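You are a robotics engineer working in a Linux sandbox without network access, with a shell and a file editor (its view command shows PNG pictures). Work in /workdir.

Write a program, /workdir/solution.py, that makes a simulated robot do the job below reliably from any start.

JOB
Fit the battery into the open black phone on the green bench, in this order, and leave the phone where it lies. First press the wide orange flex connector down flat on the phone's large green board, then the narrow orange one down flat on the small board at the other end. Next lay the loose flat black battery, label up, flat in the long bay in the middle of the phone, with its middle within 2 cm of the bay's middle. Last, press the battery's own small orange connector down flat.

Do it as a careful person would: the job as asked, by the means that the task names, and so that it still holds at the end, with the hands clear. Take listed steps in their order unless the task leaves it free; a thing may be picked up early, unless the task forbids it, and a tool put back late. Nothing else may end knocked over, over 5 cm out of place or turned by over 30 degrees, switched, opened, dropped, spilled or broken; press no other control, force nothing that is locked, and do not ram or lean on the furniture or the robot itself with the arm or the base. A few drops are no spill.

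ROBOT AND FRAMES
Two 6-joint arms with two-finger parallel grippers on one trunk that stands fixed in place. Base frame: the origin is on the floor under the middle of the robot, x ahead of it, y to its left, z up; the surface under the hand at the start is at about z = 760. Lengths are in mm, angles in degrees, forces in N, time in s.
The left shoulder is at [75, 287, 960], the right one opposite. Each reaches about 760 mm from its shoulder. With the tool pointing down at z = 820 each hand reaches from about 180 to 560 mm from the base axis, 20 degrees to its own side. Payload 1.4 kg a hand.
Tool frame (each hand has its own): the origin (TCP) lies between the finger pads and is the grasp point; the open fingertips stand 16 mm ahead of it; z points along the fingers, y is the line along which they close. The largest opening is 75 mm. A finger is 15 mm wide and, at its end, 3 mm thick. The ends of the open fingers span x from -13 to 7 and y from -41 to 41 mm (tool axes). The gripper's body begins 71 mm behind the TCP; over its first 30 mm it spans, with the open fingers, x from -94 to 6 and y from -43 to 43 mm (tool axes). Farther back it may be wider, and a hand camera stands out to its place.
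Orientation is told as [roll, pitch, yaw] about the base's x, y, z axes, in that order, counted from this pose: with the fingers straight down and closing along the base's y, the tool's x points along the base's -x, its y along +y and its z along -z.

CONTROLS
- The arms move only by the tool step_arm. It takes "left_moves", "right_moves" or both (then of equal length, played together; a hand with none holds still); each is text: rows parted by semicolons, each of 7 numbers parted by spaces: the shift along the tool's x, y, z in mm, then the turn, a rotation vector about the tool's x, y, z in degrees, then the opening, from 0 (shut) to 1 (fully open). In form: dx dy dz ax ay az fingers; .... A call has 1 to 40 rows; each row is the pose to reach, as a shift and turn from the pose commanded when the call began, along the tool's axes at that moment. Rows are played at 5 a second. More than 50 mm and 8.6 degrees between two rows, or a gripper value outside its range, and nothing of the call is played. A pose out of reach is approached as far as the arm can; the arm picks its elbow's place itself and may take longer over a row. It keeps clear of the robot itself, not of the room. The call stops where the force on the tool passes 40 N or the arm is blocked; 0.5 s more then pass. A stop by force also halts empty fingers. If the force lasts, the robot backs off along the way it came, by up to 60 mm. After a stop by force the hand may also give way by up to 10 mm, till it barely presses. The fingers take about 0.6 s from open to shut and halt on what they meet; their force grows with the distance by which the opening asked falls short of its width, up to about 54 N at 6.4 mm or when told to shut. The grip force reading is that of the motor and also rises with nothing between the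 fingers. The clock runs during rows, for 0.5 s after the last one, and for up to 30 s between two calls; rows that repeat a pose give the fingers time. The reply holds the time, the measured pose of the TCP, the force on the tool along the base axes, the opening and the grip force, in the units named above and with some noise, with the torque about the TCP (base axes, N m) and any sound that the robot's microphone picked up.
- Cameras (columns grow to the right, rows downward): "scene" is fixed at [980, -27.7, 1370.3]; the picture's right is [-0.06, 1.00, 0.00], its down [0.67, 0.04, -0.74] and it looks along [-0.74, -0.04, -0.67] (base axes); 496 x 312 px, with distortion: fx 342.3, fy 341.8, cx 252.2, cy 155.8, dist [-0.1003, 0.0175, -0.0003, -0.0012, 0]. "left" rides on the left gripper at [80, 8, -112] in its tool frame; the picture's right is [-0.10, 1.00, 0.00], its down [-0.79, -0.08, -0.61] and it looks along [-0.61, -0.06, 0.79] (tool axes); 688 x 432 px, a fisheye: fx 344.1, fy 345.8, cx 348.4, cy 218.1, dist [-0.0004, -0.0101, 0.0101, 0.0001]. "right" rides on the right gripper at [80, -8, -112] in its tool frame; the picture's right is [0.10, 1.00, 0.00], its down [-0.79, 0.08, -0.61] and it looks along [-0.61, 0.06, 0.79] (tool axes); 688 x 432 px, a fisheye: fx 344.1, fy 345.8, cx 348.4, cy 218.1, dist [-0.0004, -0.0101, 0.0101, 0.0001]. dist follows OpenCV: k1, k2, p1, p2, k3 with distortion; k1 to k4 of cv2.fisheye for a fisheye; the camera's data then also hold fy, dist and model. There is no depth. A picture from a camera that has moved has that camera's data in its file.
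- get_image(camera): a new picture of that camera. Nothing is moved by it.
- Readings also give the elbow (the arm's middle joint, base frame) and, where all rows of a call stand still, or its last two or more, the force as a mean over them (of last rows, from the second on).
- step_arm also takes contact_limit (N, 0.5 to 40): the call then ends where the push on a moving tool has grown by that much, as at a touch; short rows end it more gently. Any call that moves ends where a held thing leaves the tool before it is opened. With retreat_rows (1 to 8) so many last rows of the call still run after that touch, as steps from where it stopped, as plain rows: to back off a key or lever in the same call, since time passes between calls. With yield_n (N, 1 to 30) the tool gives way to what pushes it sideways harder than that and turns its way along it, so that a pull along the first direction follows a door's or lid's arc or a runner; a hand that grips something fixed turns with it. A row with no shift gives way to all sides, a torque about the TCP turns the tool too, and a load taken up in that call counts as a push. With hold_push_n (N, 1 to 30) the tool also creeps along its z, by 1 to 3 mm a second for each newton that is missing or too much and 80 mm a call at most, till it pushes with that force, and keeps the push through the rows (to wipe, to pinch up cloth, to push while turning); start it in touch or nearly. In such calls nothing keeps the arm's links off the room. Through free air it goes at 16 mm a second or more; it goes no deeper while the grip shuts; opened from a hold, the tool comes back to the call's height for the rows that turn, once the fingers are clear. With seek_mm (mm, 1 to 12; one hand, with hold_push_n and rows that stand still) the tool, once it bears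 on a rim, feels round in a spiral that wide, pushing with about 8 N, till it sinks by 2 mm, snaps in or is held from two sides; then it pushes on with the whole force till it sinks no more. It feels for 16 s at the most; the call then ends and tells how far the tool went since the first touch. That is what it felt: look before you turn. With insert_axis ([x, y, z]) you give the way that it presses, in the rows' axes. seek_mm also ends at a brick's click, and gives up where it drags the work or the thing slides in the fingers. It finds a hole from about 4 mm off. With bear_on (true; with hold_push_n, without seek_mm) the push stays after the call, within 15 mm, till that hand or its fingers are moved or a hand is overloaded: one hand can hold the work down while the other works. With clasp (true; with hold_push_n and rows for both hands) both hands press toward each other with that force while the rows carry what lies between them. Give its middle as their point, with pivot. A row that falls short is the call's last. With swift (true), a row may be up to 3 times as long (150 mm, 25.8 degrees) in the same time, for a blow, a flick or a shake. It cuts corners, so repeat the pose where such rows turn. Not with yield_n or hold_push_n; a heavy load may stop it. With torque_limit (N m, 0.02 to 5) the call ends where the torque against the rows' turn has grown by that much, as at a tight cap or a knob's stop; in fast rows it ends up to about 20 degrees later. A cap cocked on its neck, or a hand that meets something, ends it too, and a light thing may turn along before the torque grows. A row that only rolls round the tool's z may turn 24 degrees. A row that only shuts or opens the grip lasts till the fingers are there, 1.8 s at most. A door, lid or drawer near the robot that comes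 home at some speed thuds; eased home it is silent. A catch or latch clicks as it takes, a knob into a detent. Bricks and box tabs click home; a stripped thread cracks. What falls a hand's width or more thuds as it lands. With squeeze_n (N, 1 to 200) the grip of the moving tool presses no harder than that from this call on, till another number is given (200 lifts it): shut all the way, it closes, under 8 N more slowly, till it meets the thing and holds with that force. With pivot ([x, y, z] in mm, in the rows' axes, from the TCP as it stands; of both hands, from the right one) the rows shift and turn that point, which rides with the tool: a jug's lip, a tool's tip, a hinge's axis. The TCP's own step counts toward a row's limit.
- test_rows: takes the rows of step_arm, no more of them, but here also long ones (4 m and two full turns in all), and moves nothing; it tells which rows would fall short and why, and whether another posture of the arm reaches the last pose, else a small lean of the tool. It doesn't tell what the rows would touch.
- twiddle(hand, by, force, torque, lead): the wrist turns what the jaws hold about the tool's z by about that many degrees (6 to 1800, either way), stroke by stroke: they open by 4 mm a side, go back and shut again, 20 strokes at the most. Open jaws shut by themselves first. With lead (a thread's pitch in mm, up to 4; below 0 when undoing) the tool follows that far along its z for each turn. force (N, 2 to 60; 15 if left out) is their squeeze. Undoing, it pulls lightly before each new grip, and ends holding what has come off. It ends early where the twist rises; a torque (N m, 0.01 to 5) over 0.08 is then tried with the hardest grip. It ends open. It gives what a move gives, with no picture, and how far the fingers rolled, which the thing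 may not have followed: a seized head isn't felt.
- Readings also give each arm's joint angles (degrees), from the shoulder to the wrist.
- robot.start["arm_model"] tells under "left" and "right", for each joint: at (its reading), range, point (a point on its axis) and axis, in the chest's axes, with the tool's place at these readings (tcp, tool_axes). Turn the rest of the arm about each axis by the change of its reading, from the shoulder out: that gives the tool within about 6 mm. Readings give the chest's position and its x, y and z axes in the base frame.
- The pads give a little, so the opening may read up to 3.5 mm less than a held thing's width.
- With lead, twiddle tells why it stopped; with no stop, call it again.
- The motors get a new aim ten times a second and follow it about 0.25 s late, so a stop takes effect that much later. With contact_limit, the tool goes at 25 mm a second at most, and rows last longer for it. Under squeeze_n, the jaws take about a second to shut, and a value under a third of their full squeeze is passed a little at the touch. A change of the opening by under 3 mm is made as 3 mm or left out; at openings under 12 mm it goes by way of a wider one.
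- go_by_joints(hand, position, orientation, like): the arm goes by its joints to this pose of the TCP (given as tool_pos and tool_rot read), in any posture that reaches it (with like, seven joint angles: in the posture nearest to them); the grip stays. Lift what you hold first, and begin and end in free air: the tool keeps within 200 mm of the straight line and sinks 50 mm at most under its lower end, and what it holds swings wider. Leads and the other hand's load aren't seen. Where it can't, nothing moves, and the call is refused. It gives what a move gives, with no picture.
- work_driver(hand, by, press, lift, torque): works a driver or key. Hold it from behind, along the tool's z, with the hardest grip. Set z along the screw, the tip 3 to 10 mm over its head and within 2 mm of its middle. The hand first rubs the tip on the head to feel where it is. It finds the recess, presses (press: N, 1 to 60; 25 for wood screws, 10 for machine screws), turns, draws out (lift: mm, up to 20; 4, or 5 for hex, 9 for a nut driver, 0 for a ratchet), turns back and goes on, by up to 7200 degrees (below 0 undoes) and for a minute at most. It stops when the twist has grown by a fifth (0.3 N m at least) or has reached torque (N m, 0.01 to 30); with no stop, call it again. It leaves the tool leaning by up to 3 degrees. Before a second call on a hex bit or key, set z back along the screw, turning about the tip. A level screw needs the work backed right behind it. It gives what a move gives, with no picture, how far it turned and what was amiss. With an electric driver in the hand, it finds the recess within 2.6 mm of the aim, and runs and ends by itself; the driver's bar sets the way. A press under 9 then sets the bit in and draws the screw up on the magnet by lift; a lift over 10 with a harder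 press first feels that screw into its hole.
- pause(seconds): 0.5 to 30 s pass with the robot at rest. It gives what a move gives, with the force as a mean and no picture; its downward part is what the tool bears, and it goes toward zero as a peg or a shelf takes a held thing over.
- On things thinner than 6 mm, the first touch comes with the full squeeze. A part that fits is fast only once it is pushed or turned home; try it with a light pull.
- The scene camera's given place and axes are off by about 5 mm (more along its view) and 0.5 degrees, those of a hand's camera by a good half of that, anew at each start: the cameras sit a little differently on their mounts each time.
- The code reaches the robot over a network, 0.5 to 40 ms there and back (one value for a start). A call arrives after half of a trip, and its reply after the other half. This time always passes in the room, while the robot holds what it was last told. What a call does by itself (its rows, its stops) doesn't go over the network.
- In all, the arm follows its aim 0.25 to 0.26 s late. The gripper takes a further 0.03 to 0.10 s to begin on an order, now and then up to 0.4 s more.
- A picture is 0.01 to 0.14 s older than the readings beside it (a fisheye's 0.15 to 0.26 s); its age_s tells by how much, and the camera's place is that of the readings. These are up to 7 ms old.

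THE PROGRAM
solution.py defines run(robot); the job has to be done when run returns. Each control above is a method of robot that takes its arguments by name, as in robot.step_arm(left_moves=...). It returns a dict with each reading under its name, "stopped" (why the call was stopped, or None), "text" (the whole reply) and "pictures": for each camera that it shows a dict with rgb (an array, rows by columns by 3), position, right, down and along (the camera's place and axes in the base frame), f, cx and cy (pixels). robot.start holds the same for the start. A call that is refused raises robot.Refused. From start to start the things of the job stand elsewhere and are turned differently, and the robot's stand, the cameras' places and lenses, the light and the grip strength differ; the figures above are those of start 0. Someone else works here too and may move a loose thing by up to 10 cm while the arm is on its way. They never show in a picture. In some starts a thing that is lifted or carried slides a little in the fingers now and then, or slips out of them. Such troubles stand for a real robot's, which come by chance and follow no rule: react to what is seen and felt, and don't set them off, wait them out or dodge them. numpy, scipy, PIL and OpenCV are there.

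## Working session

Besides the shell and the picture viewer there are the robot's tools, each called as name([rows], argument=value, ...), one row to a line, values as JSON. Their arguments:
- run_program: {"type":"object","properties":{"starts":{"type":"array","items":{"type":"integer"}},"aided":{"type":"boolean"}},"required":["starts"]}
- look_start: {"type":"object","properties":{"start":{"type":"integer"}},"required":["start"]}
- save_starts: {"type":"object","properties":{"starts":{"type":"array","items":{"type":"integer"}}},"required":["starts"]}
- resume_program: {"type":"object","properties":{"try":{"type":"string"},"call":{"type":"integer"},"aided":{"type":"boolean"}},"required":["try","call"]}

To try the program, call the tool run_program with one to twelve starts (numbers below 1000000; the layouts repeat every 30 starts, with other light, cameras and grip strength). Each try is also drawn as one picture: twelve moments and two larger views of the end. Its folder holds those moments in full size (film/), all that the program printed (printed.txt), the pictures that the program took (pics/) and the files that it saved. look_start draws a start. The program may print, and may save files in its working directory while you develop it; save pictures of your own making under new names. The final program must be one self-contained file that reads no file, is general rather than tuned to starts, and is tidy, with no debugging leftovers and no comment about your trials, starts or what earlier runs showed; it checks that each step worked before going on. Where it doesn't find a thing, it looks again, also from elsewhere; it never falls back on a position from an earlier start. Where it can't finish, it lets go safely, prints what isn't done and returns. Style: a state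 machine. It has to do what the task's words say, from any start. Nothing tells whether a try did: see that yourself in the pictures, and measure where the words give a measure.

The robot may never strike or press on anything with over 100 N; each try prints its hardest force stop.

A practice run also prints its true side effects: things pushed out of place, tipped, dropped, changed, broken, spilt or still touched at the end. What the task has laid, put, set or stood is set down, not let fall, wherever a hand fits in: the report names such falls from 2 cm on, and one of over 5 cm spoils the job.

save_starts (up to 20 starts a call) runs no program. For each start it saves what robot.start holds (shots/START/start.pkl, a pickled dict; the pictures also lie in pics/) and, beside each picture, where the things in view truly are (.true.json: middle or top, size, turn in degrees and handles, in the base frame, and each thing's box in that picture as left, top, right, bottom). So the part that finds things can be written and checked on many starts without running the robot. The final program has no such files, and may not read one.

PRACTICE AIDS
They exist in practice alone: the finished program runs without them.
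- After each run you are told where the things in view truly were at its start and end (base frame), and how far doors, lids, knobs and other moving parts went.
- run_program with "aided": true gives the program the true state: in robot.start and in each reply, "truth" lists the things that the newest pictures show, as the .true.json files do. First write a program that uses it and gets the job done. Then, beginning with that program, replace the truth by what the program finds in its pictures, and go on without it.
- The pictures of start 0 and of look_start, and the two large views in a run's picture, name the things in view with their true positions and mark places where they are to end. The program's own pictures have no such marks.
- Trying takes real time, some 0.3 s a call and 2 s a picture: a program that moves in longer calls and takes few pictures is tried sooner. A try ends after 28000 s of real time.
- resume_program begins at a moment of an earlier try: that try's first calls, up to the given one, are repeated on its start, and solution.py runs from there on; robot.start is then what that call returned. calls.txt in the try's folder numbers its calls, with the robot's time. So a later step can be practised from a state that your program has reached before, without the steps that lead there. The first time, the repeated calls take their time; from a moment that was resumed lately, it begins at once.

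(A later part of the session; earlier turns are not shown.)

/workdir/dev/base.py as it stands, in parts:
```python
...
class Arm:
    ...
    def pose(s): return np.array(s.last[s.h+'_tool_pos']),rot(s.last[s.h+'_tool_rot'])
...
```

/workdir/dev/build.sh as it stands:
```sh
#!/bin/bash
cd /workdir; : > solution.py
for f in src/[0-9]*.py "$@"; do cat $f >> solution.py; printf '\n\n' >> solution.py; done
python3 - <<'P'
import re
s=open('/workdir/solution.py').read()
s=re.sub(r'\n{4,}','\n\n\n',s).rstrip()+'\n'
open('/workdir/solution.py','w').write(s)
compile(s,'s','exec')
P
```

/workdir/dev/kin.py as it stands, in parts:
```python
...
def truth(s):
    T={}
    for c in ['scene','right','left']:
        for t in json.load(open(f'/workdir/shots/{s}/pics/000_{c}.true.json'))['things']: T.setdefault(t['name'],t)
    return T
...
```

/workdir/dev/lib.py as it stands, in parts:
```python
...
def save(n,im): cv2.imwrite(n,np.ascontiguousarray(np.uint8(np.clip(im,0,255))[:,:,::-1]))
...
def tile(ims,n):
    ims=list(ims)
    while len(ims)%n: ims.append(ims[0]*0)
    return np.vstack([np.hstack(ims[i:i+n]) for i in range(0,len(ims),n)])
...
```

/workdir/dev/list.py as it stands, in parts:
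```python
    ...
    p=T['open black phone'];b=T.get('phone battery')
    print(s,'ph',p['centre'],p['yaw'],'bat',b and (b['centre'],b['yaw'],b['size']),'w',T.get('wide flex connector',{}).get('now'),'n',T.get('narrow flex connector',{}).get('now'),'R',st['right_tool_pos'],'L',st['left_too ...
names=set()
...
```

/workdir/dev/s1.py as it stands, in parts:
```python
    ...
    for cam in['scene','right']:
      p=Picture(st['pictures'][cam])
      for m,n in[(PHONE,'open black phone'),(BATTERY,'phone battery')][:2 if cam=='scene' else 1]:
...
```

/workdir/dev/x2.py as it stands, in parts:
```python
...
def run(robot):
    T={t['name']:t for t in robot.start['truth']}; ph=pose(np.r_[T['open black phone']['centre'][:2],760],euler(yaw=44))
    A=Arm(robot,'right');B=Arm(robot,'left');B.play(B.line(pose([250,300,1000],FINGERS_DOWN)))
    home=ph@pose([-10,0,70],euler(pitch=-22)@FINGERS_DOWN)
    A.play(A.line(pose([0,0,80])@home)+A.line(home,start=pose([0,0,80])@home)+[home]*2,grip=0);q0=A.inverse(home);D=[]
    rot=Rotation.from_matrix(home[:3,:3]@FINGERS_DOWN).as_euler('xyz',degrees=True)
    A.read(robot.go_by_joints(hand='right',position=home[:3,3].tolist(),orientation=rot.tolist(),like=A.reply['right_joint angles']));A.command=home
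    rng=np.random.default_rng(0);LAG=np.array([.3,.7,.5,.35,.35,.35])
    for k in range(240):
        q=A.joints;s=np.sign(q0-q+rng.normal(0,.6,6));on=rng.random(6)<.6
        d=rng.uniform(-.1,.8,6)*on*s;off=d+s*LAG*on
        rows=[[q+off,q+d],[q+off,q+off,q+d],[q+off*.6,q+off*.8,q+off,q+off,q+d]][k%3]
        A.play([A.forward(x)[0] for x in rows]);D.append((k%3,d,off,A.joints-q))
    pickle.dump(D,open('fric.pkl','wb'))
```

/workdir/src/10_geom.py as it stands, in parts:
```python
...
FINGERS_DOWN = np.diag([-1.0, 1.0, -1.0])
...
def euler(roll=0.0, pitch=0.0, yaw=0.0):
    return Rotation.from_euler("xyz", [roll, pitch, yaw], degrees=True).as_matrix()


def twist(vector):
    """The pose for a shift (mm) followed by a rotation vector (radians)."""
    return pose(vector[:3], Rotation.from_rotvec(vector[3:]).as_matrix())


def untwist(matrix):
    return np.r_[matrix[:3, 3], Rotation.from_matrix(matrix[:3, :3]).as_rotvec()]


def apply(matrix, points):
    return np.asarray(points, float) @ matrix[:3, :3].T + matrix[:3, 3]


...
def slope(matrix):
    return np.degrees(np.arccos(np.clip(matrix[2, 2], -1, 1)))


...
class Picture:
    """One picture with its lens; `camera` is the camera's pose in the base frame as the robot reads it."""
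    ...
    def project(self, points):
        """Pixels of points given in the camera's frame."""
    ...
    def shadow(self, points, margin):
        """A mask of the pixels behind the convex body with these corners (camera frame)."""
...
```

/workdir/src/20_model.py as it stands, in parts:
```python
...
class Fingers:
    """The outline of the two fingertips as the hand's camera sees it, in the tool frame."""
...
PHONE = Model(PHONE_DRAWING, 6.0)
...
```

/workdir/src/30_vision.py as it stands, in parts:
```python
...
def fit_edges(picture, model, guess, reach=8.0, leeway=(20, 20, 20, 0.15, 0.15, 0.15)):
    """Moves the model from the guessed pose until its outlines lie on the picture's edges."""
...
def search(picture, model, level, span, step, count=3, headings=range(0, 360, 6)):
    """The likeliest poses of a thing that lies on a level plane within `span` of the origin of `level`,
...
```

View /workdir/dev/a.png

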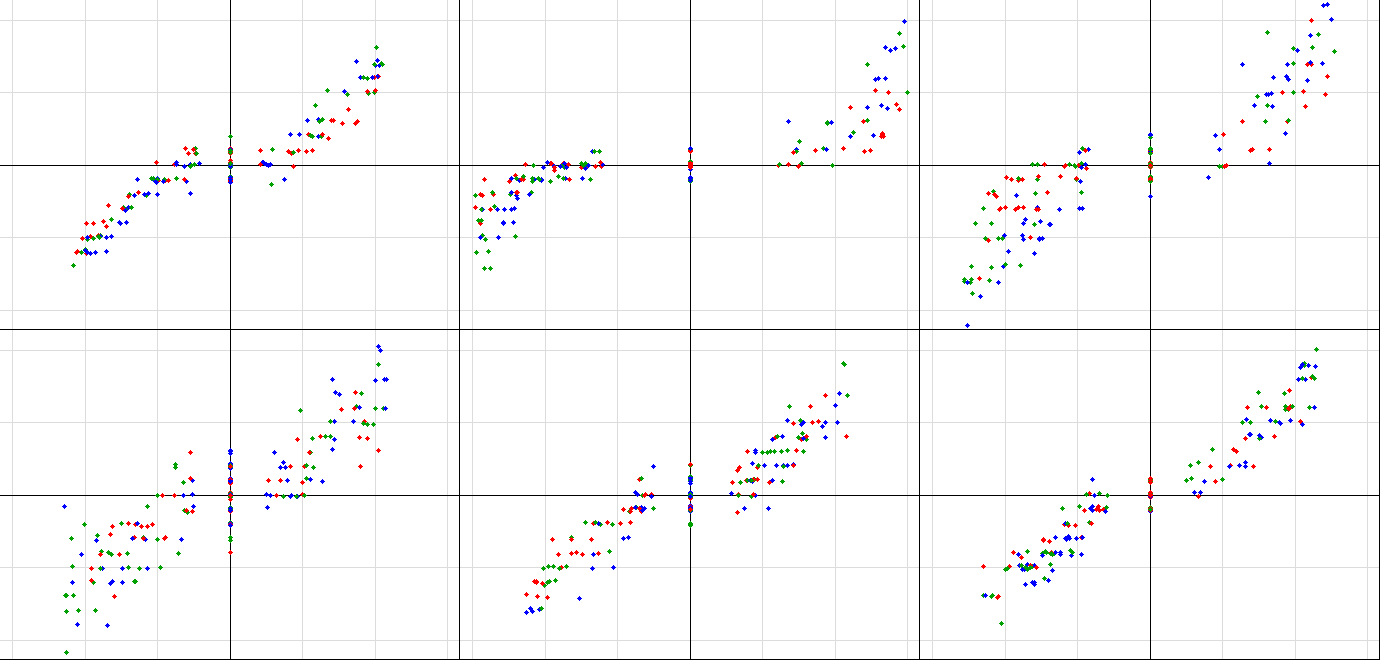

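```bash
cd /workdir; cat > src/40_arm.py <<'E'
# ---------------------------------------------------------------- the arm

JOINTS = [0, 1, 3, 4, 5, 6]
TIP = np.array([6.5, 0.0, 16.0])                                 # the corner of the fingers that leads when they lean
STIFFNESS = np.radians([80.0, 80.0, 80.0, 10.0, 10.0, 10.0]) * 1000  # N mm for each degree that a joint trails
FRICTION = np.array([0.36, 0.9, 0.52, 0.38, 0.33, 0.3])          # degrees that a joint trails in free air
SCATTER = np.array([0.1, 0.17, 0.18, 0.18, 0.1, 0.1])            # degrees by which a joint misses a small step


class Trouble(Exception):
    """A step could not be done as planned."""


def hand_at(x, y, z, lean, roll=0.0, yaw=0.0):
    """The tool's pose, in a thing's frame, with the fingers' leading corner at x, y, z, leaning toward +x."""
    return pose([x, y, z], euler(roll, -lean, yaw) @ FINGERS_DOWN) @ pose(-TIP)


def gap(tool, goal):
    """From one tool pose to another, along the base's axes: the fingertip's shift (mm) and the turn (degrees)."""
    turn = Rotation.from_matrix(goal[:3, :3] @ tool[:3, :3].T).as_rotvec(degrees=True)
    return np.r_[apply(goal, TIP) - apply(tool, TIP), turn]


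class Arm:
    """One arm: its kinematics, the pose it reads and the pose it was last told to take."""

    def __init__(self, robot, side):
        self.robot, self.side = robot, side
        model = robot.start["arm_model"][side]
        self.rest = np.array(model["at"])[JOINTS]
        self.limits = np.array(model["range"])[JOINTS]
        self.limits[2, 0] = 26.0  # the elbow stays bent
        self.axes = np.array(model["axis"])[JOINTS]
        self.pivots = np.array(model["point"])[JOINTS]
        self.chest = pose(robot.start["chest position"], np.transpose(robot.start["chest axes"]))
        self.rest_tool = pose(model["tcp"], Rotation.from_matrix(np.transpose(model["tool_axes"])).as_matrix())
        self.friction = np.array([FRICTION, FRICTION])
        self.read(robot.start)
        self.grip = min(self.opening / 75, 1.0)
        self.command, self.in_step = self.tool, False

    def read(self, reply):
        self.reply = reply
        self.tool = pose(reply[self.side + "_tool_pos"], euler(*reply[self.side + "_tool_rot"]) @ FINGERS_DOWN)
        self.joints = np.array(reply[self.side + "_joint angles"])[JOINTS]
        self.opening = reply[self.side + "_grip_width"]
        self.force = np.array(reply[self.side + "_ft_force"])

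    def forward(self, joints):
        """The tool's pose at these joint angles, and the fingertip's gap for one degree of each joint."""
        link, axes, pivots = self.chest, [], []
        for axis, pivot, angle in zip(self.axes, self.pivots, np.radians(joints - self.rest)):
            axes.append(link[:3, :3] @ axis)
            pivots.append(apply(link, pivot))
            turn = Rotation.from_rotvec(axis * angle).as_matrix()
            link = link @ pose(pivot - turn @ pivot, turn)
        tool = link @ self.rest_tool
        return tool, np.c_[np.radians(np.cross(axes, apply(tool, TIP) - pivots)), axes].T

    def inverse(self, goal):
        """The joint angles for this pose near the present ones, or None where it is out of reach."""
        joints, scale = np.clip(self.joints, *self.limits.T), np.array([1, 1, 1, 4, 4, 4])
        for _ in range(40):
            tool, jacobian = self.forward(joints)
            error, jacobian = gap(tool, goal) * scale, jacobian * scale[:, None]
            if norm(error) < 0.01:
                return joints
            step = np.linalg.solve(jacobian.T @ jacobian + 0.003 * np.eye(6), jacobian.T @ error)
            joints = np.clip(joints + step / max(1.0, np.abs(step).max() / 12), *self.limits.T)
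        return None

    def play(self, poses, grip=None, **options):
        """Plays the poses as rows."""
        self.grip = self.grip if grip is None else grip
        for first in range(0, len(poses), 40):
            rows = []
            for goal in poses[first:first + 40]:
                step = untwist(inv(self.command) @ goal)
                rows.append(" ".join(f"{value:.3f}" for value in (*step[:3], *np.degrees(step[3:]), self.grip)))
            self.read(self.robot.step_arm(**{self.side + "_moves": "; ".join(rows)}, **options))
            self.command = goal
            if self.reply["stopped"]:
                self.command, self.in_step = self.tool, False
                raise Trouble(f"the arm was stopped: {self.reply['stopped']}")

    def play_joints(self, rows, **options):
        self.play([self.forward(joints)[0] for joints in rows], **options)

    def synchronise(self):
        """In free air: makes the commanded pose a known one."""
        angles = Rotation.from_matrix(self.tool[:3, :3] @ FINGERS_DOWN).as_euler("xyz", degrees=True)
        goal = self.tool
        self.read(self.robot.go_by_joints(hand=self.side, position=goal[:3, 3].tolist(), orientation=angles.tolist(),
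                                          like=self.reply[self.side + "_joint angles"]))
        self.command, self.in_step = goal, True

    def travel(self, *goals, pace=25.0, grip=None):
        """Moves the fingertip along straight lines through these poses."""
        rows = [self.command]
        for goal in goals:
            start = rows[-1] @ pose(TIP)
            step = untwist(inv(start) @ goal @ pose(TIP))
            count = int(max(norm(step[:3]) / pace, np.degrees(norm(step[3:])) / min(pace / 4, 5))) + 1
            rows += [start @ twist(step * (index + 1) / count) @ pose(-TIP) for index in range(count)]
        self.play(rows[1:] + rows[-1:], grip)

    def set_grip(self, grip, rows=4, **options):
        self.play([self.command] * rows, grip, **options)

    def settle(self, goal, tolerance, tries=8):
        """Small steps against the joints' friction until the gap to the goal is within the tolerance
        (level mm, upright mm, degrees). Each step moves only the joints that are worth their scatter."""
        weights = 1 / np.repeat(tolerance, [2, 1, 3])
        for _ in range(tries):
            error = gap(self.tool, goal) * weights
            if norm(error) < 1:
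                return True
            jacobian = self.forward(self.joints)[1] * weights[:, None]
            options = []
            for chosen in np.array(list(product([False, True], repeat=6))[1:]):
                columns, step = jacobian[:, chosen], np.zeros(6)
                step[chosen] = np.linalg.solve(columns.T @ columns + 0.02 * np.eye(chosen.sum()), columns.T @ error)
                cost = norm(error - jacobian @ step) ** 2 + norm(columns * SCATTER[chosen]) ** 2
                options.append((cost, step))
            self.step(min(options, key=lambda option: option[0])[1])
        return norm(gap(self.tool, goal) * weights) < 1

    def step(self, change):
        """Turns the joints by a little, leading each by its friction, and learns that friction."""
        before, sign = self.joints, np.sign(change)
        which = np.int32(sign > 0), np.arange(6)
        count = int(norm(self.forward(before)[1][:3] @ change) / 4 + np.abs(change).max() / 3) + 2
        lead = sign * self.friction[which]
        ramp = [before + lead + change * (index + 1) / count for index in range(count)]
        self.play_joints(ramp + [ramp[-1], before + change])
        short = np.clip(sign * (before + change - self.joints), -0.3, 0.3)
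        self.friction[which] = np.clip(self.friction[which] + 0.25 * short, 0.3 * FRICTION, 2.5 * FRICTION)

    def pushing(self, goal, force):
        """The joint angles to command so that the fingertip, resting at the goal, pushes with this force."""
        jacobian = self.forward(self.joints)[1]
        joints = self.joints + np.linalg.solve(jacobian.T @ jacobian + 0.003 * np.eye(6),
                                               jacobian.T @ gap(self.tool, goal))
        return joints + np.degrees(jacobian[:3].T @ force) / STIFFNESS
E
cat > src/00_head.py <<'E'
"""Fits the battery into the open phone."""
from itertools import product

import cv2
import numpy as np
from numpy.linalg import inv, norm
from scipy.spatial.transform import Rotation

E
cat > src/50_eye.py <<'E'
# ---------------------------------------------------------------- the hand's camera

FINGER_PARTS = [[(6.5, 2.0, 16), (6.5, -0.4, 16), (-6.5, -0.4, 16), (8, 6.5, -12), (8, -0.4, -12), (-33, 0, -12)],
                [(8, 6.5, -12), (8, -0.4, -12), (-33, 0, -12), (8, 12, -26), (8, 0, -26), (-46, 0, -26)],
                [(8, 12, -26), (8, 0, -26), (-46, 0, -26), (9, 27, -56), (9, 27, -70), (9, 0, -70), (-80, 0, -62)]]
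GRIPPER_BODY = [(x, y, z) for x, z in ((6, -66), (30, -105)) for y in (-62, 62)]


class Eye:
    """The camera on a hand. Poses of things are kept in the base frame as the arm's readings make it appear,
    so each new look takes up the error of the readings near the present posture."""

    def __init__(self, arm):
        self.arm = arm
        self.mount = inv(arm.tool) @ Picture(arm.robot.start["pictures"][arm.side]).camera

    def camera(self):
        return self.arm.tool @ self.mount

    def snap(self):
        return Picture(self.arm.robot.get_image(camera=self.arm.side)["pictures"][self.arm.side])

    def look(self):
        """A picture in which the gripper is masked out."""
        picture, tool = self.snap(), inv(self.mount)
        parts = [(np.array(part) + [0, self.arm.opening / 2, 0]) * [1, side, 1]
                 for part in FINGER_PARTS for side in (-1, 1)]
        for part in parts + [GRIPPER_BODY]:
            picture.free &= ~picture.shadow(apply(tool, part), 2)
        return picture

    def calibrate(self):
        """Finds where the camera truly sits from the outline of the open fingers."""
        picture, tool = self.snap(), inv(self.mount)
        fits = [fit_edges(picture, Fingers(self.arm.opening), pose([0, 0, depth]) @ tool, 14,
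                          (4, 4, 4, 0.006, 0.006, 0.006)) for depth in (0, -5, 5)]
        best = max(fits, key=lambda fit: fit.count)
        if best.share > 0.7:
            self.mount = inv(best.seen)
        return best.share > 0.7

    def follow(self, picture, model, expected, sure=False):
        """The pose of a thing near its expected one, or None. With `sure`, its tilt is already well known."""
        guess = inv(self.camera()) @ expected
        leeway = (10, 10, 5, 0.015, 0.015, 0.05) if sure else (20, 20, 20, 0.15, 0.15, 0.15)
        best = fit_edges(picture, model, guess, 6 if sure else 10, leeway)
        if best.share < 0.75:
            shifts = [pose(shift) for shift in np.r_[np.eye(3), -np.eye(3)] * 6]
            fits = [best] + [fit_edges(picture, model, guess @ shift, 10, leeway) for shift in shifts]
            best = max(fits, key=lambda fit: fit.count)
        self.fit = best
        return self.camera() @ best.seen if best.share > 0.6 and best.count > 30 else None

    def find(self, picture, model, level, span):
        """The pose of a thing that lies within `span` of the origin of the plane `level`, or None."""
        step = 2.0 if span < 150 else 2.5
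        fits = [fit_edges(picture, model, guess, 12)
                for _, guess in search(picture, model, inv(self.camera()) @ level, span, step, 4)]
        fits = [fit for fit in fits if fit.share > 0.6 and fit.count > 50
                and slope(inv(level) @ self.camera() @ fit.seen) < 20]
        if not fits:
            return None
        self.fit = max(fits, key=lambda fit: fit.count * fit.share)
        return self.camera() @ self.fit.seen
E
cat > dev/log.py <<'E'
import pickle
np.set_printoptions(suppress=True,precision=2,linewidth=200)
def show(T):
    v=untwist(T); return ' '.join('%.1f'%x for x in np.r_[v[:3],np.degrees(v[3:])])
class Log:
    def __init__(s,robot):
        s.r=robot;s.start=robot.start;s.Refused=robot.Refused;s.n=0;s.truth={};s.f=open('log.pkl','wb');s.keep('start',{},robot.start)
    def keep(s,name,k,r):
        for t in r.get('truth') or []: s.truth[t['name']]=t
        r=dict(r);r['pictures']={c:{a:b for a,b in p.items() if a!='rgb'} for c,p in (r.get('pictures') or {}).items()}
        pickle.dump((s.n,name,k,r),s.f);s.f.flush()
        for l in r.get('text','').split('\n'):
            if 'sound' in l.lower() or 'heard' in l.lower() or 'microphone' in l.lower(): print('   [%d] %s'%(s.n,l))
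    def __getattr__(s,name):
        def f(**k):
            r=getattr(s.r,name)(**k);s.n+=1;s.keep(name,k,r);return r
        return f
E
cat > dev/x3.py <<'E'
def run(robot):
    robot=Log(robot)
    A=Arm(robot,'right');B=Arm(robot,'left');E=Eye(A)
    B.travel(pose([250,300,1000],FINGERS_DOWN))
    p=Picture(robot.start['pictures']['scene']);ph=p.camera@search(p,PHONE,inv(p.camera)@pose([450,-50,760]),300,3.0,1,range(0,360,8))[0][1]
    up=A.command.copy();up[2,3]=max(up[2,3],990)
    A.travel(up,ph@hand_at(-100,-140,200,5),ph@hand_at(-100,-140,70,5));A.synchronise()
    m0=E.mount;print(E.calibrate(),show(inv(m0)@E.mount))
    A.travel(ph@hand_at(-50,0,90,10));pic=E.look();ph=E.find(pic,PHONE,ph,60);print(show(ph),E.fit.share,E.fit.count)
    def approach(place,tol,n=4):
        nonlocal ph
        for k in range(n):
            n0=robot.n;ok=A.settle(ph@place,tol);ph=E.follow(E.look(),PHONE,ph,k>0);g=gap(A.tool,ph@place)
            print(' ',robot.n,robot.n-n0-1,ok,g,'%.2f'%E.fit.share,E.fit.count,E.fit.spread[:3])
            if norm(g/np.repeat(tol,[2,1,3]))<1.5: break
    for name,(u,v),lean in[('wide flex connector',(38.5,-1.4),20),('narrow flex connector',(-66,-10),15)]:
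        A.travel(ph@hand_at(u,v,45,lean),grip=0.0);ph=E.follow(E.look(),PHONE,ph)
        A.travel(ph@hand_at(u,v,24,lean));approach(hand_at(u,v,16,lean),(.8,1.5,1.5))
        goal=ph@hand_at(u,v,7,lean);A.settle(goal,(1,1.5,1.5),2)
        for F in[0,2,4,6,9,12,16,20,25]:
            if F: q=A.pushing(goal,-F*ph[:3,2]);A.play_joints([q]*3)
            ph2=E.follow(E.look(),PHONE,ph,True);t=robot.truth
            print(F,robot.n,apply(inv(ph2)@A.tool,TIP),apply(inv(ph)@A.tool,TIP),A.force,'%.2f'%E.fit.share,{k:v for k,v in t[name].items() if k not in('name','box','size','centre','handles')},t['open black phone']['centre'])
        A.play_joints([A.pushing(goal,-F*ph[:3,2]) for F in(18,12,6,2,0)]);A.travel(ph@hand_at(u,v,40,lean));E.look()
    print(A.friction)
E
dev/build.sh dev/log.py dev/x3.py
```

```text
(no output)
```

run_program(starts=[7], aided=true)

```text
start 7: the program ran to its end; ended at 77 s after 80 calls; force stops 0; side effects: none; picture: runs/011_start7/film.png
truly, at the start (base frame, mm): wide flex connector middle [465.0, -1.0, 770.0], turned to 24.1 degrees (shut 0.0, open 100.0); narrow flex connector middle [397.0, -78.0, 770.0], turned to 22.0 degrees (shut 0.0, open 100.0); phone battery middle [531.0, 91.0, 762.0], turned -135.0 degrees; open black phone middle [437.0, -25.0, 766.0], turned -136.0 degrees; antenna lead middle [251.0, -122.0, 761.0]; USB plug middle [446.0, 293.0, 745.0], turned -47.0 degrees; charging board middle [382.0, -70.0, 767.0], turned -136.0 degrees; main board middle [478.0, 14.0, 768.0], turned -138.0 degrees; packed screen guard middle [440.0, -23.0, 761.0], turned -136.0 degrees; phone charger middle [478.0, 323.0, 745.0], turned -47.0 degrees; front camera module middle [402.0, -118.0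, 762.0], turned -135.0 degrees; insulating tape roll middle [341.0, -226.0, 768.0], turned -135.0 degrees; screw tray middle [268.0, -274.0, 769.0], turned -135.0 degrees; charger socket switch middle [450.0, 372.0, 739.0], turned to 11.0 degrees (shut -11.0, open 11.0); station power switch middle [591.0, -26.0, 859.0], turned to -11.0 degrees (shut -11.0, open 11.0); pry stick middle [344.0, -261.0, 762.0], turned -29.0 degrees
truly, at the end (base frame, mm): wide flex connector middle [467.0, 1.0, 768.0], turned to 1.4 degrees (shut 0.0, open 100.0); narrow flex connector middle [398.0, -77.0, 768.0], turned to 1.3 degrees (shut 0.0, open 100.0); phone battery middle [531.0, 91.0, 762.0], turned -135.0 degrees; open black phone middle [439.0, -24.0, 766.0], turned -136.0 degrees; charging board middle [384.0, -69.0, 767.0], turned -136.0 degrees; front camera module middle [402.0, -118.0, 762.0], turned -135.0 degrees; packed screen guard middle [441.0, -23.0, 761.0], turned -136.0 degrees; main board middle [480.0, 15.0, 767.0], turned -139.0 degrees; antenna lead middle [251.0, -122.0, 761.0]; insulating tape roll middle [341.0, -226.0, 768.0], turned -135.0 degrees; air dial middle [584.0, -21.0, 800.0], turned to 135.0 degrees (shut 0.0, open 270.0); pry stick middle [344.0, -261.0, 762.0], turned -29.0 degrees; station power switch middle [591.0, -26.0, 859.0], turned to -11.0 degrees (shut -11.0, open 11.0); heat dial middle [619.0, 14.0, 800.0], turned to 135.0 degrees (shut 0.0, open 270.0); screw tray middle [268.0, -274.0, 769.0], turned -135.0 degrees; back cover middle [590.0, -251.0, 761.0], turned -132.0 degrees
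truly, parts that move: wide flex connector turns from 0 (shut) to 100 (open) degrees: 24.1 at the start, 1 to 24.1 on the way, 1.4 at the end; narrow flex connector turns from 0 (shut) to 100 (open) degrees: 22 at the start, 0.5 to 22 on the way, 1.3 at the end; charger socket switch turns from -11 (shut) to 11 (open) degrees: 11 at the start, 11 to 11 on the way, 11 at the end; station power switch turns from -11 (shut) to 11 (open) degrees: -11 at the start, -11 to -11 on the way, -11 at the end; spare socket switch turns from -11 (shut) to 11 (open) degrees: -11 at the start, -11 to -11 on the way, -11 at the end; tweezer arm turns from 0 (shut) to 4 (open) degrees: -0 at the start, -0 to -0 on the way, -0 at the end; air dial turns from 0 (shut) to 270 (open) degrees: 135 at the start, 135 to 135 on the way, 135 at the end; heat dial turns from 0 (shut) to 270 (open) degrees: 135 at the start, 135 to 135 on the way, 135 at the end
 0.85 {'moves': 'turns', 'axis': [0.69, -0.72, 0.0], 'pivot': [460.0, -4.0, 767.0], 'now': 1.4, 'shut_open': [0.0, 100.0]} [438.0, -25.0, 765.0]
   [45] heard: snap
25 46 [39.62 -1.36 10.29] [34.11 -0.89  5.17] [ 0.3  0.3 23.3] 0.86 {'moves': 'turns', 'axis': [0.69, -0.72, 0.0], 'pivot': [460.0, -4.0, 767.0], 'now': 1.0, 'shut_open': [0.0, 100.0]} [438.0, -25.0, 765.0]
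  55 2 True [ 1.28  2.67 -0.53  1.7   0.93 -0.11] 0.83 210 [0.2  0.07 0.2 ]
  58 2 True [ 0.54 -0.19 -0.3  -0.16  0.3  -0.08] 0.83 221 [0.18 0.06 0.17]
0 61 [-65.28 -10.03  11.35] [-64.86  -9.92  11.36] [1.  0.4 2.1] 0.84 {'moves': 'turns', 'axis': [-0.69, 0.72, 0.0], 'pivot': [395.0, -66.0, 767.0], 'now': 1.6, 'shut_open': [0.0, 100.0]} [439.0, -24.0, 766.0]
2 63 [-65.36 -10.01  11.24] [-64.83  -9.65  10.86] [1. 1. 4.] 0.82 {'moves': 'turns', 'axis': [-0.69, 0.72, 0.0], 'pivot': [396.0, -66.0, 767.0], 'now': 1.4, 'shut_open': [0.0, 100.0]} [439.0, -24.0, 766.0]
4 65 [-65.41 -10.02  11.21] [-64.86  -9.72  10.55] [2.3 1.1 5.9] 0.82 {'moves': 'turns', 'axis': [-0.69, 0.72, 0.0], 'pivot': [396.0, -66.0, 767.0], 'now': 1.4, 'shut_open': [0.0, 100.0]} [439.0, -24.0, 765.0]
6 67 [-65.39 -10.04  11.21] [-65.03  -9.72  10.45] [-0.5  0.7  7.9] 0.82 {'moves': 'turns', 'axis': [-0.69, 0.72, 0.0], 'pivot': [396.0, -66.0, 767.0], 'now': 1.4, 'shut_open': [0.0, 100.0]} [439.0, -24.0, 765.0]
9 69 [-65.39 -10.01  11.15] [-65.36  -9.65  10.03] [-0.7 -0.1  9.8] 0.83 {'moves': 'turns', 'axis': [-0.69, 0.72, 0.0], 'pivot': [396.0, -66.0, 767.0], 'now': 1.3, 'shut_open': [0.0, 100.0]} [439.0, -24.0, 765.0]
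12 71 [-65.35 -10.    11.08] [-65.58  -9.59   9.72] [ 0.4  0.6 13.1] 0.83 {'moves': 'turns', 'axis': [-0.69, 0.72, 0.0], 'pivot': [396.0, -66.0, 767.0], 'now': 1.3, 'shut_open': [0.0, 100.0]} [439.0, -24.0, 765.0]
16 73 [-65.37 -10.02  11.03] [-66.09  -9.8    9.3 ] [-0.7  0.4 16.6] 0.82 {'moves': 'turns', 'axis': [-0.69, 0.72, 0.0], 'pivot': [396.0, -66.0, 767.0], 'now': 1.0, 'shut_open': [0.0, 100.0]} [439.0, -24.0, 765.0]
20 75 [-65.4  -10.05  10.95] [-66.47  -9.53   8.58] [-0.4  0.7 21.2] 0.83 {'moves': 'turns', 'axis': [-0.69, 0.72, 0.0], 'pivot': [396.0, -66.0, 767.0], 'now': 0.7, 'shut_open': [0.0, 100.0]} [439.0, -24.0, 765.0]
25 77 [-65.36 -10.05  10.9 ] [-69.34  -9.18   6.95] [-0.7  0.8 25. ] 0.82 {'moves': 'turns', 'axis': [-0.69, 0.72, 0.0], 'pivot': [396.0, -65.0, 767.0], 'now': 0.5, 'shut_open': [0.0, 100.0]} [439.0, -24.0, 765.0]
[[0.37 0.94 0.52 0.35 0.33 0.23]
 [0.36 1.16 0.52 0.36 0.32 0.28]]
```

```bash
cd /workdir; sed 's/{.moves.*now.://; s/, .shut_open.*}//' runs/011_start7/printed.txt | head -32; python3 -c "
import cv2,numpy as np
ims=[cv2.resize(cv2.imread('runs/011_start7/pics/%s'%n)[60:300,230:450],None,fx=2,fy=2,interpolation=cv2.INTER_CUBIC) for n in sorted(__import__('os').listdir('runs/011_start7/pics')) if n.endswith('right.png')]
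print(len(ims));ims=[ims[i] for i in (3,6,-18,-14,-4,-1)]
cv2.imwrite('dev/a.png',np.vstack([np.hstack(ims[:3]),np.hstack(ims[3:])]))"; ls runs/011_start7/pics/*right.png | xargs -n1 basename | tr '\n' ' '
```

```text
True -0.2 -1.3 10.6 -0.2 -0.2 0.1
438.8 -30.8 754.7 -1.2 2.3 45.8 0.8551401869158879 549
  18 8 False [ 1.07  0.99  1.21 -0.32 -0.8  -0.96] 0.88 355 [0.06 0.02 0.07]
  27 8 False [ 0.48 -0.17  1.15 -0.6  -0.65 -0.61] 0.86 351 [0.06 0.02 0.06]
0 30 [39.47 -1.36 12.44] [39.67 -1.01 12.6 ] [-0.7 -0.5  1.3] 0.87  10.0 [438.0, -25.0, 766.0]
2 32 [39.65 -1.39 10.95] [39.83 -1.06 10.5 ] [4.8 3.5 3.4] 0.85  2.1 [438.0, -25.0, 766.0]
4 34 [39.61 -1.37 11.12] [39.69 -0.83 10.4 ] [-0.4 -0.2  4.8] 0.85  3.0 [438.0, -25.0, 766.0]
6 36 [39.67 -1.38 10.87] [39.25 -0.97 10.18] [1.9 2.  6.3] 0.85  2.0 [438.0, -25.0, 765.0]
9 38 [39.66 -1.38 10.76] [38.93 -1.2   9.36] [2.2 1.9 9.5] 0.85  1.8 [438.0, -25.0, 765.0]
12 40 [39.67 -1.38 10.74] [38.18 -1.72  8.73] [-3.8 -1.4 11.6] 0.85  1.8 [438.0, -25.0, 765.0]
16 42 [39.65 -1.38 10.67] [37.74 -2.02  8.3 ] [ 1.1  0.1 17. ] 0.85  1.6 [438.0, -25.0, 765.0]
20 44 [39.65 -1.38 10.58] [37.04 -1.44  7.68] [-1.5 -1.4 19.9] 0.85  1.4 [438.0, -25.0, 765.0]
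   [45] heard: snap
25 46 [39.62 -1.36 10.29] [34.11 -0.89  5.17] [ 0.3  0.3 23.3] 0.86  1.0 [438.0, -25.0, 765.0]
  55 2 True [ 1.28  2.67 -0.53  1.7   0.93 -0.11] 0.83 210 [0.2  0.07 0.2 ]
  58 2 True [ 0.54 -0.19 -0.3  -0.16  0.3  -0.08] 0.83 221 [0.18 0.06 0.17]
0 61 [-65.28 -10.03  11.35] [-64.86  -9.92  11.36] [1.  0.4 2.1] 0.84  1.6 [439.0, -24.0, 766.0]
2 63 [-65.36 -10.01  11.24] [-64.83  -9.65  10.86] [1. 1. 4.] 0.82  1.4 [439.0, -24.0, 766.0]
4 65 [-65.41 -10.02  11.21] [-64.86  -9.72  10.55] [2.3 1.1 5.9] 0.82  1.4 [439.0, -24.0, 765.0]
6 67 [-65.39 -10.04  11.21] [-65.03  -9.72  10.45] [-0.5  0.7  7.9] 0.82  1.4 [439.0, -24.0, 765.0]
9 69 [-65.39 -10.01  11.15] [-65.36  -9.65  10.03] [-0.7 -0.1  9.8] 0.83  1.3 [439.0, -24.0, 765.0]
12 71 [-65.35 -10.    11.08] [-65.58  -9.59   9.72] [ 0.4  0.6 13.1] 0.83  1.3 [439.0, -24.0, 765.0]
16 73 [-65.37 -10.02  11.03] [-66.09  -9.8    9.3 ] [-0.7  0.4 16.6] 0.82  1.0 [439.0, -24.0, 765.0]
20 75 [-65.4  -10.05  10.95] [-66.47  -9.53   8.58] [-0.4  0.7 21.2] 0.83  0.7 [439.0, -24.0, 765.0]
25 77 [-65.36 -10.05  10.9 ] [-69.34  -9.18   6.95] [-0.7  0.8 25. ] 0.82  0.5 [439.0, -24.0, 765.0]
[[0.37 0.94 0.52 0.35 0.33 0.23]
 [0.36 1.16 0.52 0.36 0.32 0.28]]
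29
000_right.png 005_right.png 007_right.png 010_right.png 022_right.png 033_right.png 036_right.png 039_right.png 041_right.png 043_right.png 045_right.png 047_right.png 050_right.png 052_right.png 054_right.png 058_right.png 060_right.png 065_right.png 068_right.png 072_right.png 074_right.png 076_right.png 079_right.png 081_right.png 083_right.png 085_right.png 087_right.png 090_right.png 093_right.png 
```

View /workdir/dev/a.png

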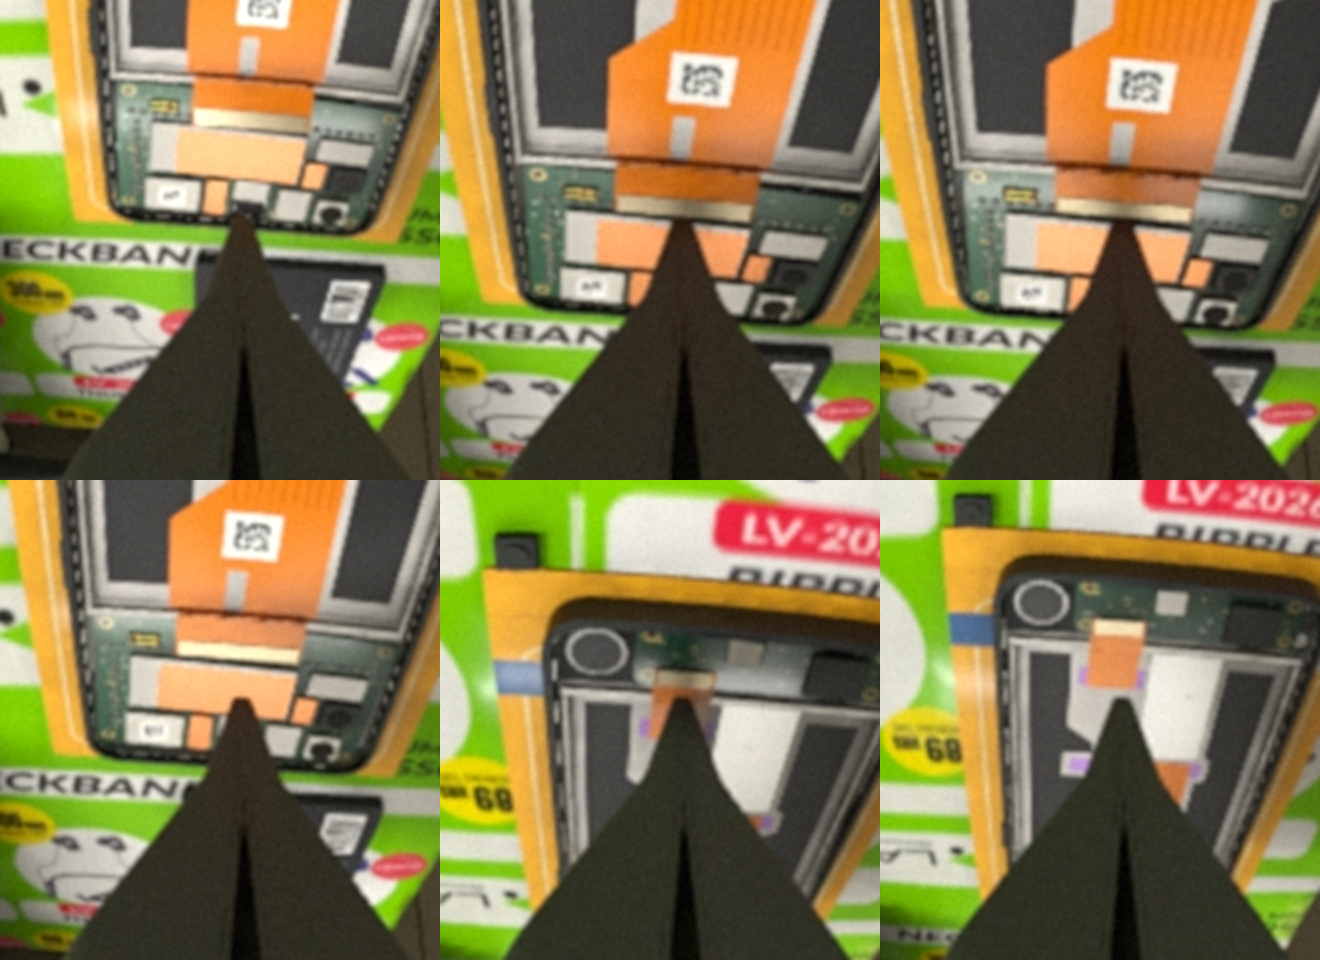

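```bash
cd /workdir; cat >> dev/lib.py <<'E'
import os,json
np.set_printoptions(suppress=True,precision=2,linewidth=200)
def load(run):
    """list of (n,name,args,reply,last readings); pictures get their rgb"""
    run=glob.glob('/workdir/runs/%s*'%run)[0];f=open(run+'/log.pkl','rb');L=[];last=None
    files=sorted(glob.glob(run+'/pics/*_right.png'));k=0
    while True:
        try: n,name,a,r=pickle.load(f)
        except EOFError: break
        if 'right_tool_pos' in r: last=r
        if 'right' in r['pictures']:
            r['pictures']['right']['rgb']=cv2.imread(files[k])[:,:,::-1];k+=1
        L.append((n,name,a,r,last))
    return L
class Replay:
    """An Eye that is set to a logged picture."""
    def __init__(s,run):
        s.L=load(run);s.start=s.L[0][3];s.A=Arm(s,'right');s.E=Eye(s.A);s.pics=[l[0] for l in s.L if l[1]=='get_image']
        s.at(s.pics[0]);s.E.calibrate()
    def at(s,n):
        s.n=n;s.A.read(s.L[n][4]);return s.E.look()
    def get_image(s,camera): return s.L[s.n][3]
def ortho(pic,seen,x0,x1,y0,y1,z,k=8):
    y,x=np.meshgrid(np.arange(y0,y1,1/k),np.arange(x0,x1,1/k))
    return cv2.remap(pic.rgb,np.float32(pic.project(apply(seen,np.stack([x,y,x*0+z],-1)))),None,cv2.INTER_CUBIC)
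E
cat > dev/v1.py <<'E'
exec(open('dev/lib.py').read())
R=Replay('011');print(R.pics);E=R.E;ph=pose([438,-30,755],euler(yaw=45));ims=[]
for n in R.pics[1:15]:
    pic=R.at(n);ph=E.follow(pic,PHONE,ph);t={x['name']:x for x in R.L[n][3]['truth']}
    print(n,[(t[k]['centre'],{a:b for a,b in t[k].items() if 'turn' in a or 'tilt' in a or 'yaw' in a}) for k in('main board','open black phone')])
    if n in(27,44,46,R.pics[14]): ims.append(ortho(pic,E.fit.seen,20,90,-42,42,8))
print(t['main board'],t['wide flex connector'])
save('dev/a.png',tile(ims,2))
E
python3 dev/v1.py
```

```text
[4, 6, 8, 18, 27, 30, 32, 34, 36, 38, 40, 42, 44, 46, 49, 51, 55, 58, 61, 63, 65, 67, 69, 71, 73, 75, 77, 80]
6 [([478.0, 14.0, 768.0], {'yaw': -138.0, 'tilt': 0}), ([437.0, -25.0, 766.0], {'yaw': -136.0, 'tilt': 0})]
8 [([478.0, 14.0, 768.0], {'yaw': -138.0, 'tilt': 0}), ([437.0, -25.0, 766.0], {'yaw': -136.0, 'tilt': 0})]
18 [([478.0, 14.0, 768.0], {'yaw': -138.0, 'tilt': 0}), ([437.0, -25.0, 766.0], {'yaw': -136.0, 'tilt': 0})]
27 [([478.0, 14.0, 768.0], {'yaw': -138.0, 'tilt': 0}), ([438.0, -25.0, 766.0], {'yaw': -136.0, 'tilt': 0})]
30 [([478.0, 14.0, 768.0], {'yaw': -139.0, 'tilt': 1}), ([438.0, -25.0, 766.0], {'yaw': -136.0, 'tilt': 0})]
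32 [([478.0, 14.0, 768.0], {'yaw': -139.0, 'tilt': 4}), ([438.0, -25.0, 766.0], {'yaw': -136.0, 'tilt': 0})]
34 [([478.0, 14.0, 768.0], {'yaw': -139.0, 'tilt': 3}), ([438.0, -25.0, 766.0], {'yaw': -136.0, 'tilt': 0})]
36 [([478.0, 14.0, 768.0], {'yaw': -139.0, 'tilt': 3}), ([438.0, -25.0, 765.0], {'yaw': -136.0, 'tilt': 0})]
38 [([478.0, 14.0, 767.0], {'yaw': -139.0, 'tilt': 3}), ([438.0, -25.0, 765.0], {'yaw': -136.0, 'tilt': 0})]
40 [([478.0, 14.0, 767.0], {'yaw': -139.0, 'tilt': 3}), ([438.0, -25.0, 765.0], {'yaw': -136.0, 'tilt': 0})]
42 [([478.0, 14.0, 767.0], {'yaw': -139.0, 'tilt': 3}), ([438.0, -25.0, 765.0], {'yaw': -136.0, 'tilt': 0})]
44 [([478.0, 14.0, 767.0], {'yaw': -139.0, 'tilt': 3}), ([438.0, -25.0, 765.0], {'yaw': -136.0, 'tilt': 0})]
46 [([479.0, 14.0, 766.0], {'yaw': -139.0, 'tilt': 0}), ([438.0, -25.0, 765.0], {'yaw': -136.0, 'tilt': 0})]
49 [([479.0, 14.0, 767.0], {'yaw': -139.0, 'tilt': 0}), ([439.0, -25.0, 766.0], {'yaw': -136.0, 'tilt': 0})]
{'name': 'main board', 'centre': [479.0, 14.0, 767.0], 'size': [45.0, 69.0, 3.0], 'yaw': -139.0, 'tilt': 0, 'foot_top_z': [765.0, 768.0]} {'name': 'wide flex connector', 'centre': [466.0, 0.0, 768.0], 'handles': [[469.0, 3.0, 768.0]], 'moves': 'turns', 'axis': [0.69, -0.72, 0.0], 'pivot': [461.0, -4.0, 767.0], 'now': 1.3, 'shut_open': [0.0, 100.0]}
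```

```bash
cd /workdir; cat > dev/v2.py <<'E'
exec(open('dev/lib.py').read())
L=load('011');R=type('R',(),{})();R.start=L[0][3];A=Arm(R,'right')
p=None
for n,name,a,r,last in L[7:30]:
    A.read(last);t=apply(A.tool,TIP)
    if name=='step_arm' and p is not None:
        rows=[np.array(x.split(),float) for x in a['right_moves'].split(';')]
        print(n,len(rows),t,A.joints-p,rows[-2][:6],rows[-1][:6])
    p=A.joints
o=[]
for s in range(30):
    R.start=pickle.load(open(f'shots/{s}/start.pkl','rb'));A=Arm(R,'right');E=Eye(A);R.get_image=lambda camera:R.start;m=E.mount
    A.opening+=1.5;ok=E.calibrate();o.append(np.r_[untwist(m@inv(E.mount))[:3],ok])
o=np.array(o);print(o[:,3].sum(),o[o[:,3]>0].mean(0),o[o[:,3]>0].std(0))
E
python3 dev/v2.py
```

```text
9 2 [472.69  -2.56 785.87] [ 0.   2.   0.1 -2.7  0.1 -0.1] [ 4.74 -0.98 18.88  0.31  0.04 -0.12] [ 4.74 -0.98 18.88  0.31  0.04 -0.12]
10 8 [469.65  -4.52 770.4 ] [ 0.   1.7  0.2 -0.7 -0.3 -0.3] [ 6.36  0.55 14.63 -1.05  0.89 -0.06] [ 3.19 -0.44  7.82 -0.64  0.44  0.21]
11 4 [468.82  -3.15 769.9 ] [ 0.   0.1  0.   0.  -0.6 -0.5] [-0.19  1.38 -0.16 -0.62 -0.16 -0.62] [ 0.01  0.47 -0.21 -0.22 -0.09 -0.31]
12 4 [468.96  -3.55 769.59] [ 0.  -0.1  0.2 -0.2  0.  -0.4] [ 0.49 -0.17  0.73 -0.09  0.09 -0.56] [ 0.5   0.04  0.73 -0.09  0.09 -0.29]
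13 4 [468.62  -3.15 769.6 ] [0.  0.  0.  0.  0.  0.4] [-0.03  0.24 -0.    0.02 -0.1   0.31] [-0.03  0.01 -0.    0.02 -0.1   0.01]
14 4 [468.86  -3.15 769.79] [ 0.   0.   0.   0.   0.  -0.3] [-0.   -0.26  0.    0.   -0.   -0.34] [-0.   -0.1   0.    0.   -0.   -0.13]
15 4 [468.74  -3.18 769.6 ] [0. 0. 0. 0. 0. 0.] [-0.   -0.19  0.    0.   -0.   -0.24] [-0.   -0.04  0.    0.   -0.   -0.05]
16 4 [468.84  -3.37 769.6 ] [0. 0. 0. 0. 0. 0.] [-0.   -0.19  0.    0.   -0.   -0.25] [-0.   -0.05  0.    0.   -0.   -0.06]
17 4 [468.84  -3.38 769.6 ] [0. 0. 0. 0. 0. 0.] [-0.    0.32 -0.   -0.    0.    0.41] [-0.    0.11 -0.   -0.    0.    0.14]
19 4 [469.69  -2.59 769.29] [ 0.   0.   0.1 -0.5  0.3  0.9] [-2.65 -1.25  0.44  0.65 -0.61  1.06] [-1.39 -0.25  0.24  0.26 -0.32  0.79]
20 4 [469.79  -2.79 769.19] [0. 0. 0. 0. 0. 0.] [ 0.14 -0.49  0.38  0.1  -0.02 -0.28] [ 0.14 -0.33  0.38  0.1  -0.02 -0.07]
21 4 [469.89  -2.99 769.09] [0.  0.  0.  0.1 0.  0. ] [-0.    0.35 -0.   -0.    0.    0.46] [-0.    0.13 -0.   -0.    0.    0.17]
22 4 [469.24  -2.49 769.39] [ 0.   0.  -0.1  0.1  0.   0.4] [-5.33 -0.02 -7.91  0.15 -0.96  0.52] [-0.54  0.18 -1.36  0.01 -0.08  0.26]
23 4 [469.57  -2.91 769.59] [ 0.   0.   0.   0.   0.  -0.3] [ 0.7  -0.46  0.92 -0.03  0.17 -0.68] [ 0.7  -0.28  0.92 -0.03  0.17 -0.44]
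24 4 [469.67  -3.01 769.59] [0. 0. 0. 0. 0. 0.] [-0.   -0.06  0.    0.   -0.   -0.08] [-0.    0.16 -0.   -0.    0.    0.21]
25 4 [469.65  -2.56 769.39] [-0.1  0.   0.   0.  -0.4 -0.4] [-0.28  1.15  0.07 -0.57 -0.1  -0.67] [-0.09  0.26  0.03 -0.19 -0.03 -0.39]
26 4 [469.78  -2.58 769.59] [ 0.   0.   0.   0.   0.1 -0.2] [ 0.04 -0.57 -0.02 -0.17 -0.04 -0.28] [ 0.04 -0.36 -0.02 -0.17 -0.04  0.  ]
28 6 [471.01  -2.08 767.39] [ 0.1  0.4 -0.2 -0.4  0.2  0.4] [ 6.58 -1.44 14.28  0.59  0.98  0.69] [ 2.53 -1.05  7.41  0.39  0.32  0.36]
29 5 [470.72  -1.78 767.29] [ 0.   0.1 -0.2  0.2  0.  -0.2] [ 5.47  1.41  6.72 -0.36  1.11 -0.63] [-0.09  1.06 -0.49 -0.19  0.12 -0.43]
29.0 [-0.26  0.12 -0.65  1.  ] [2.34 1.75 3.32 0.  ]
```

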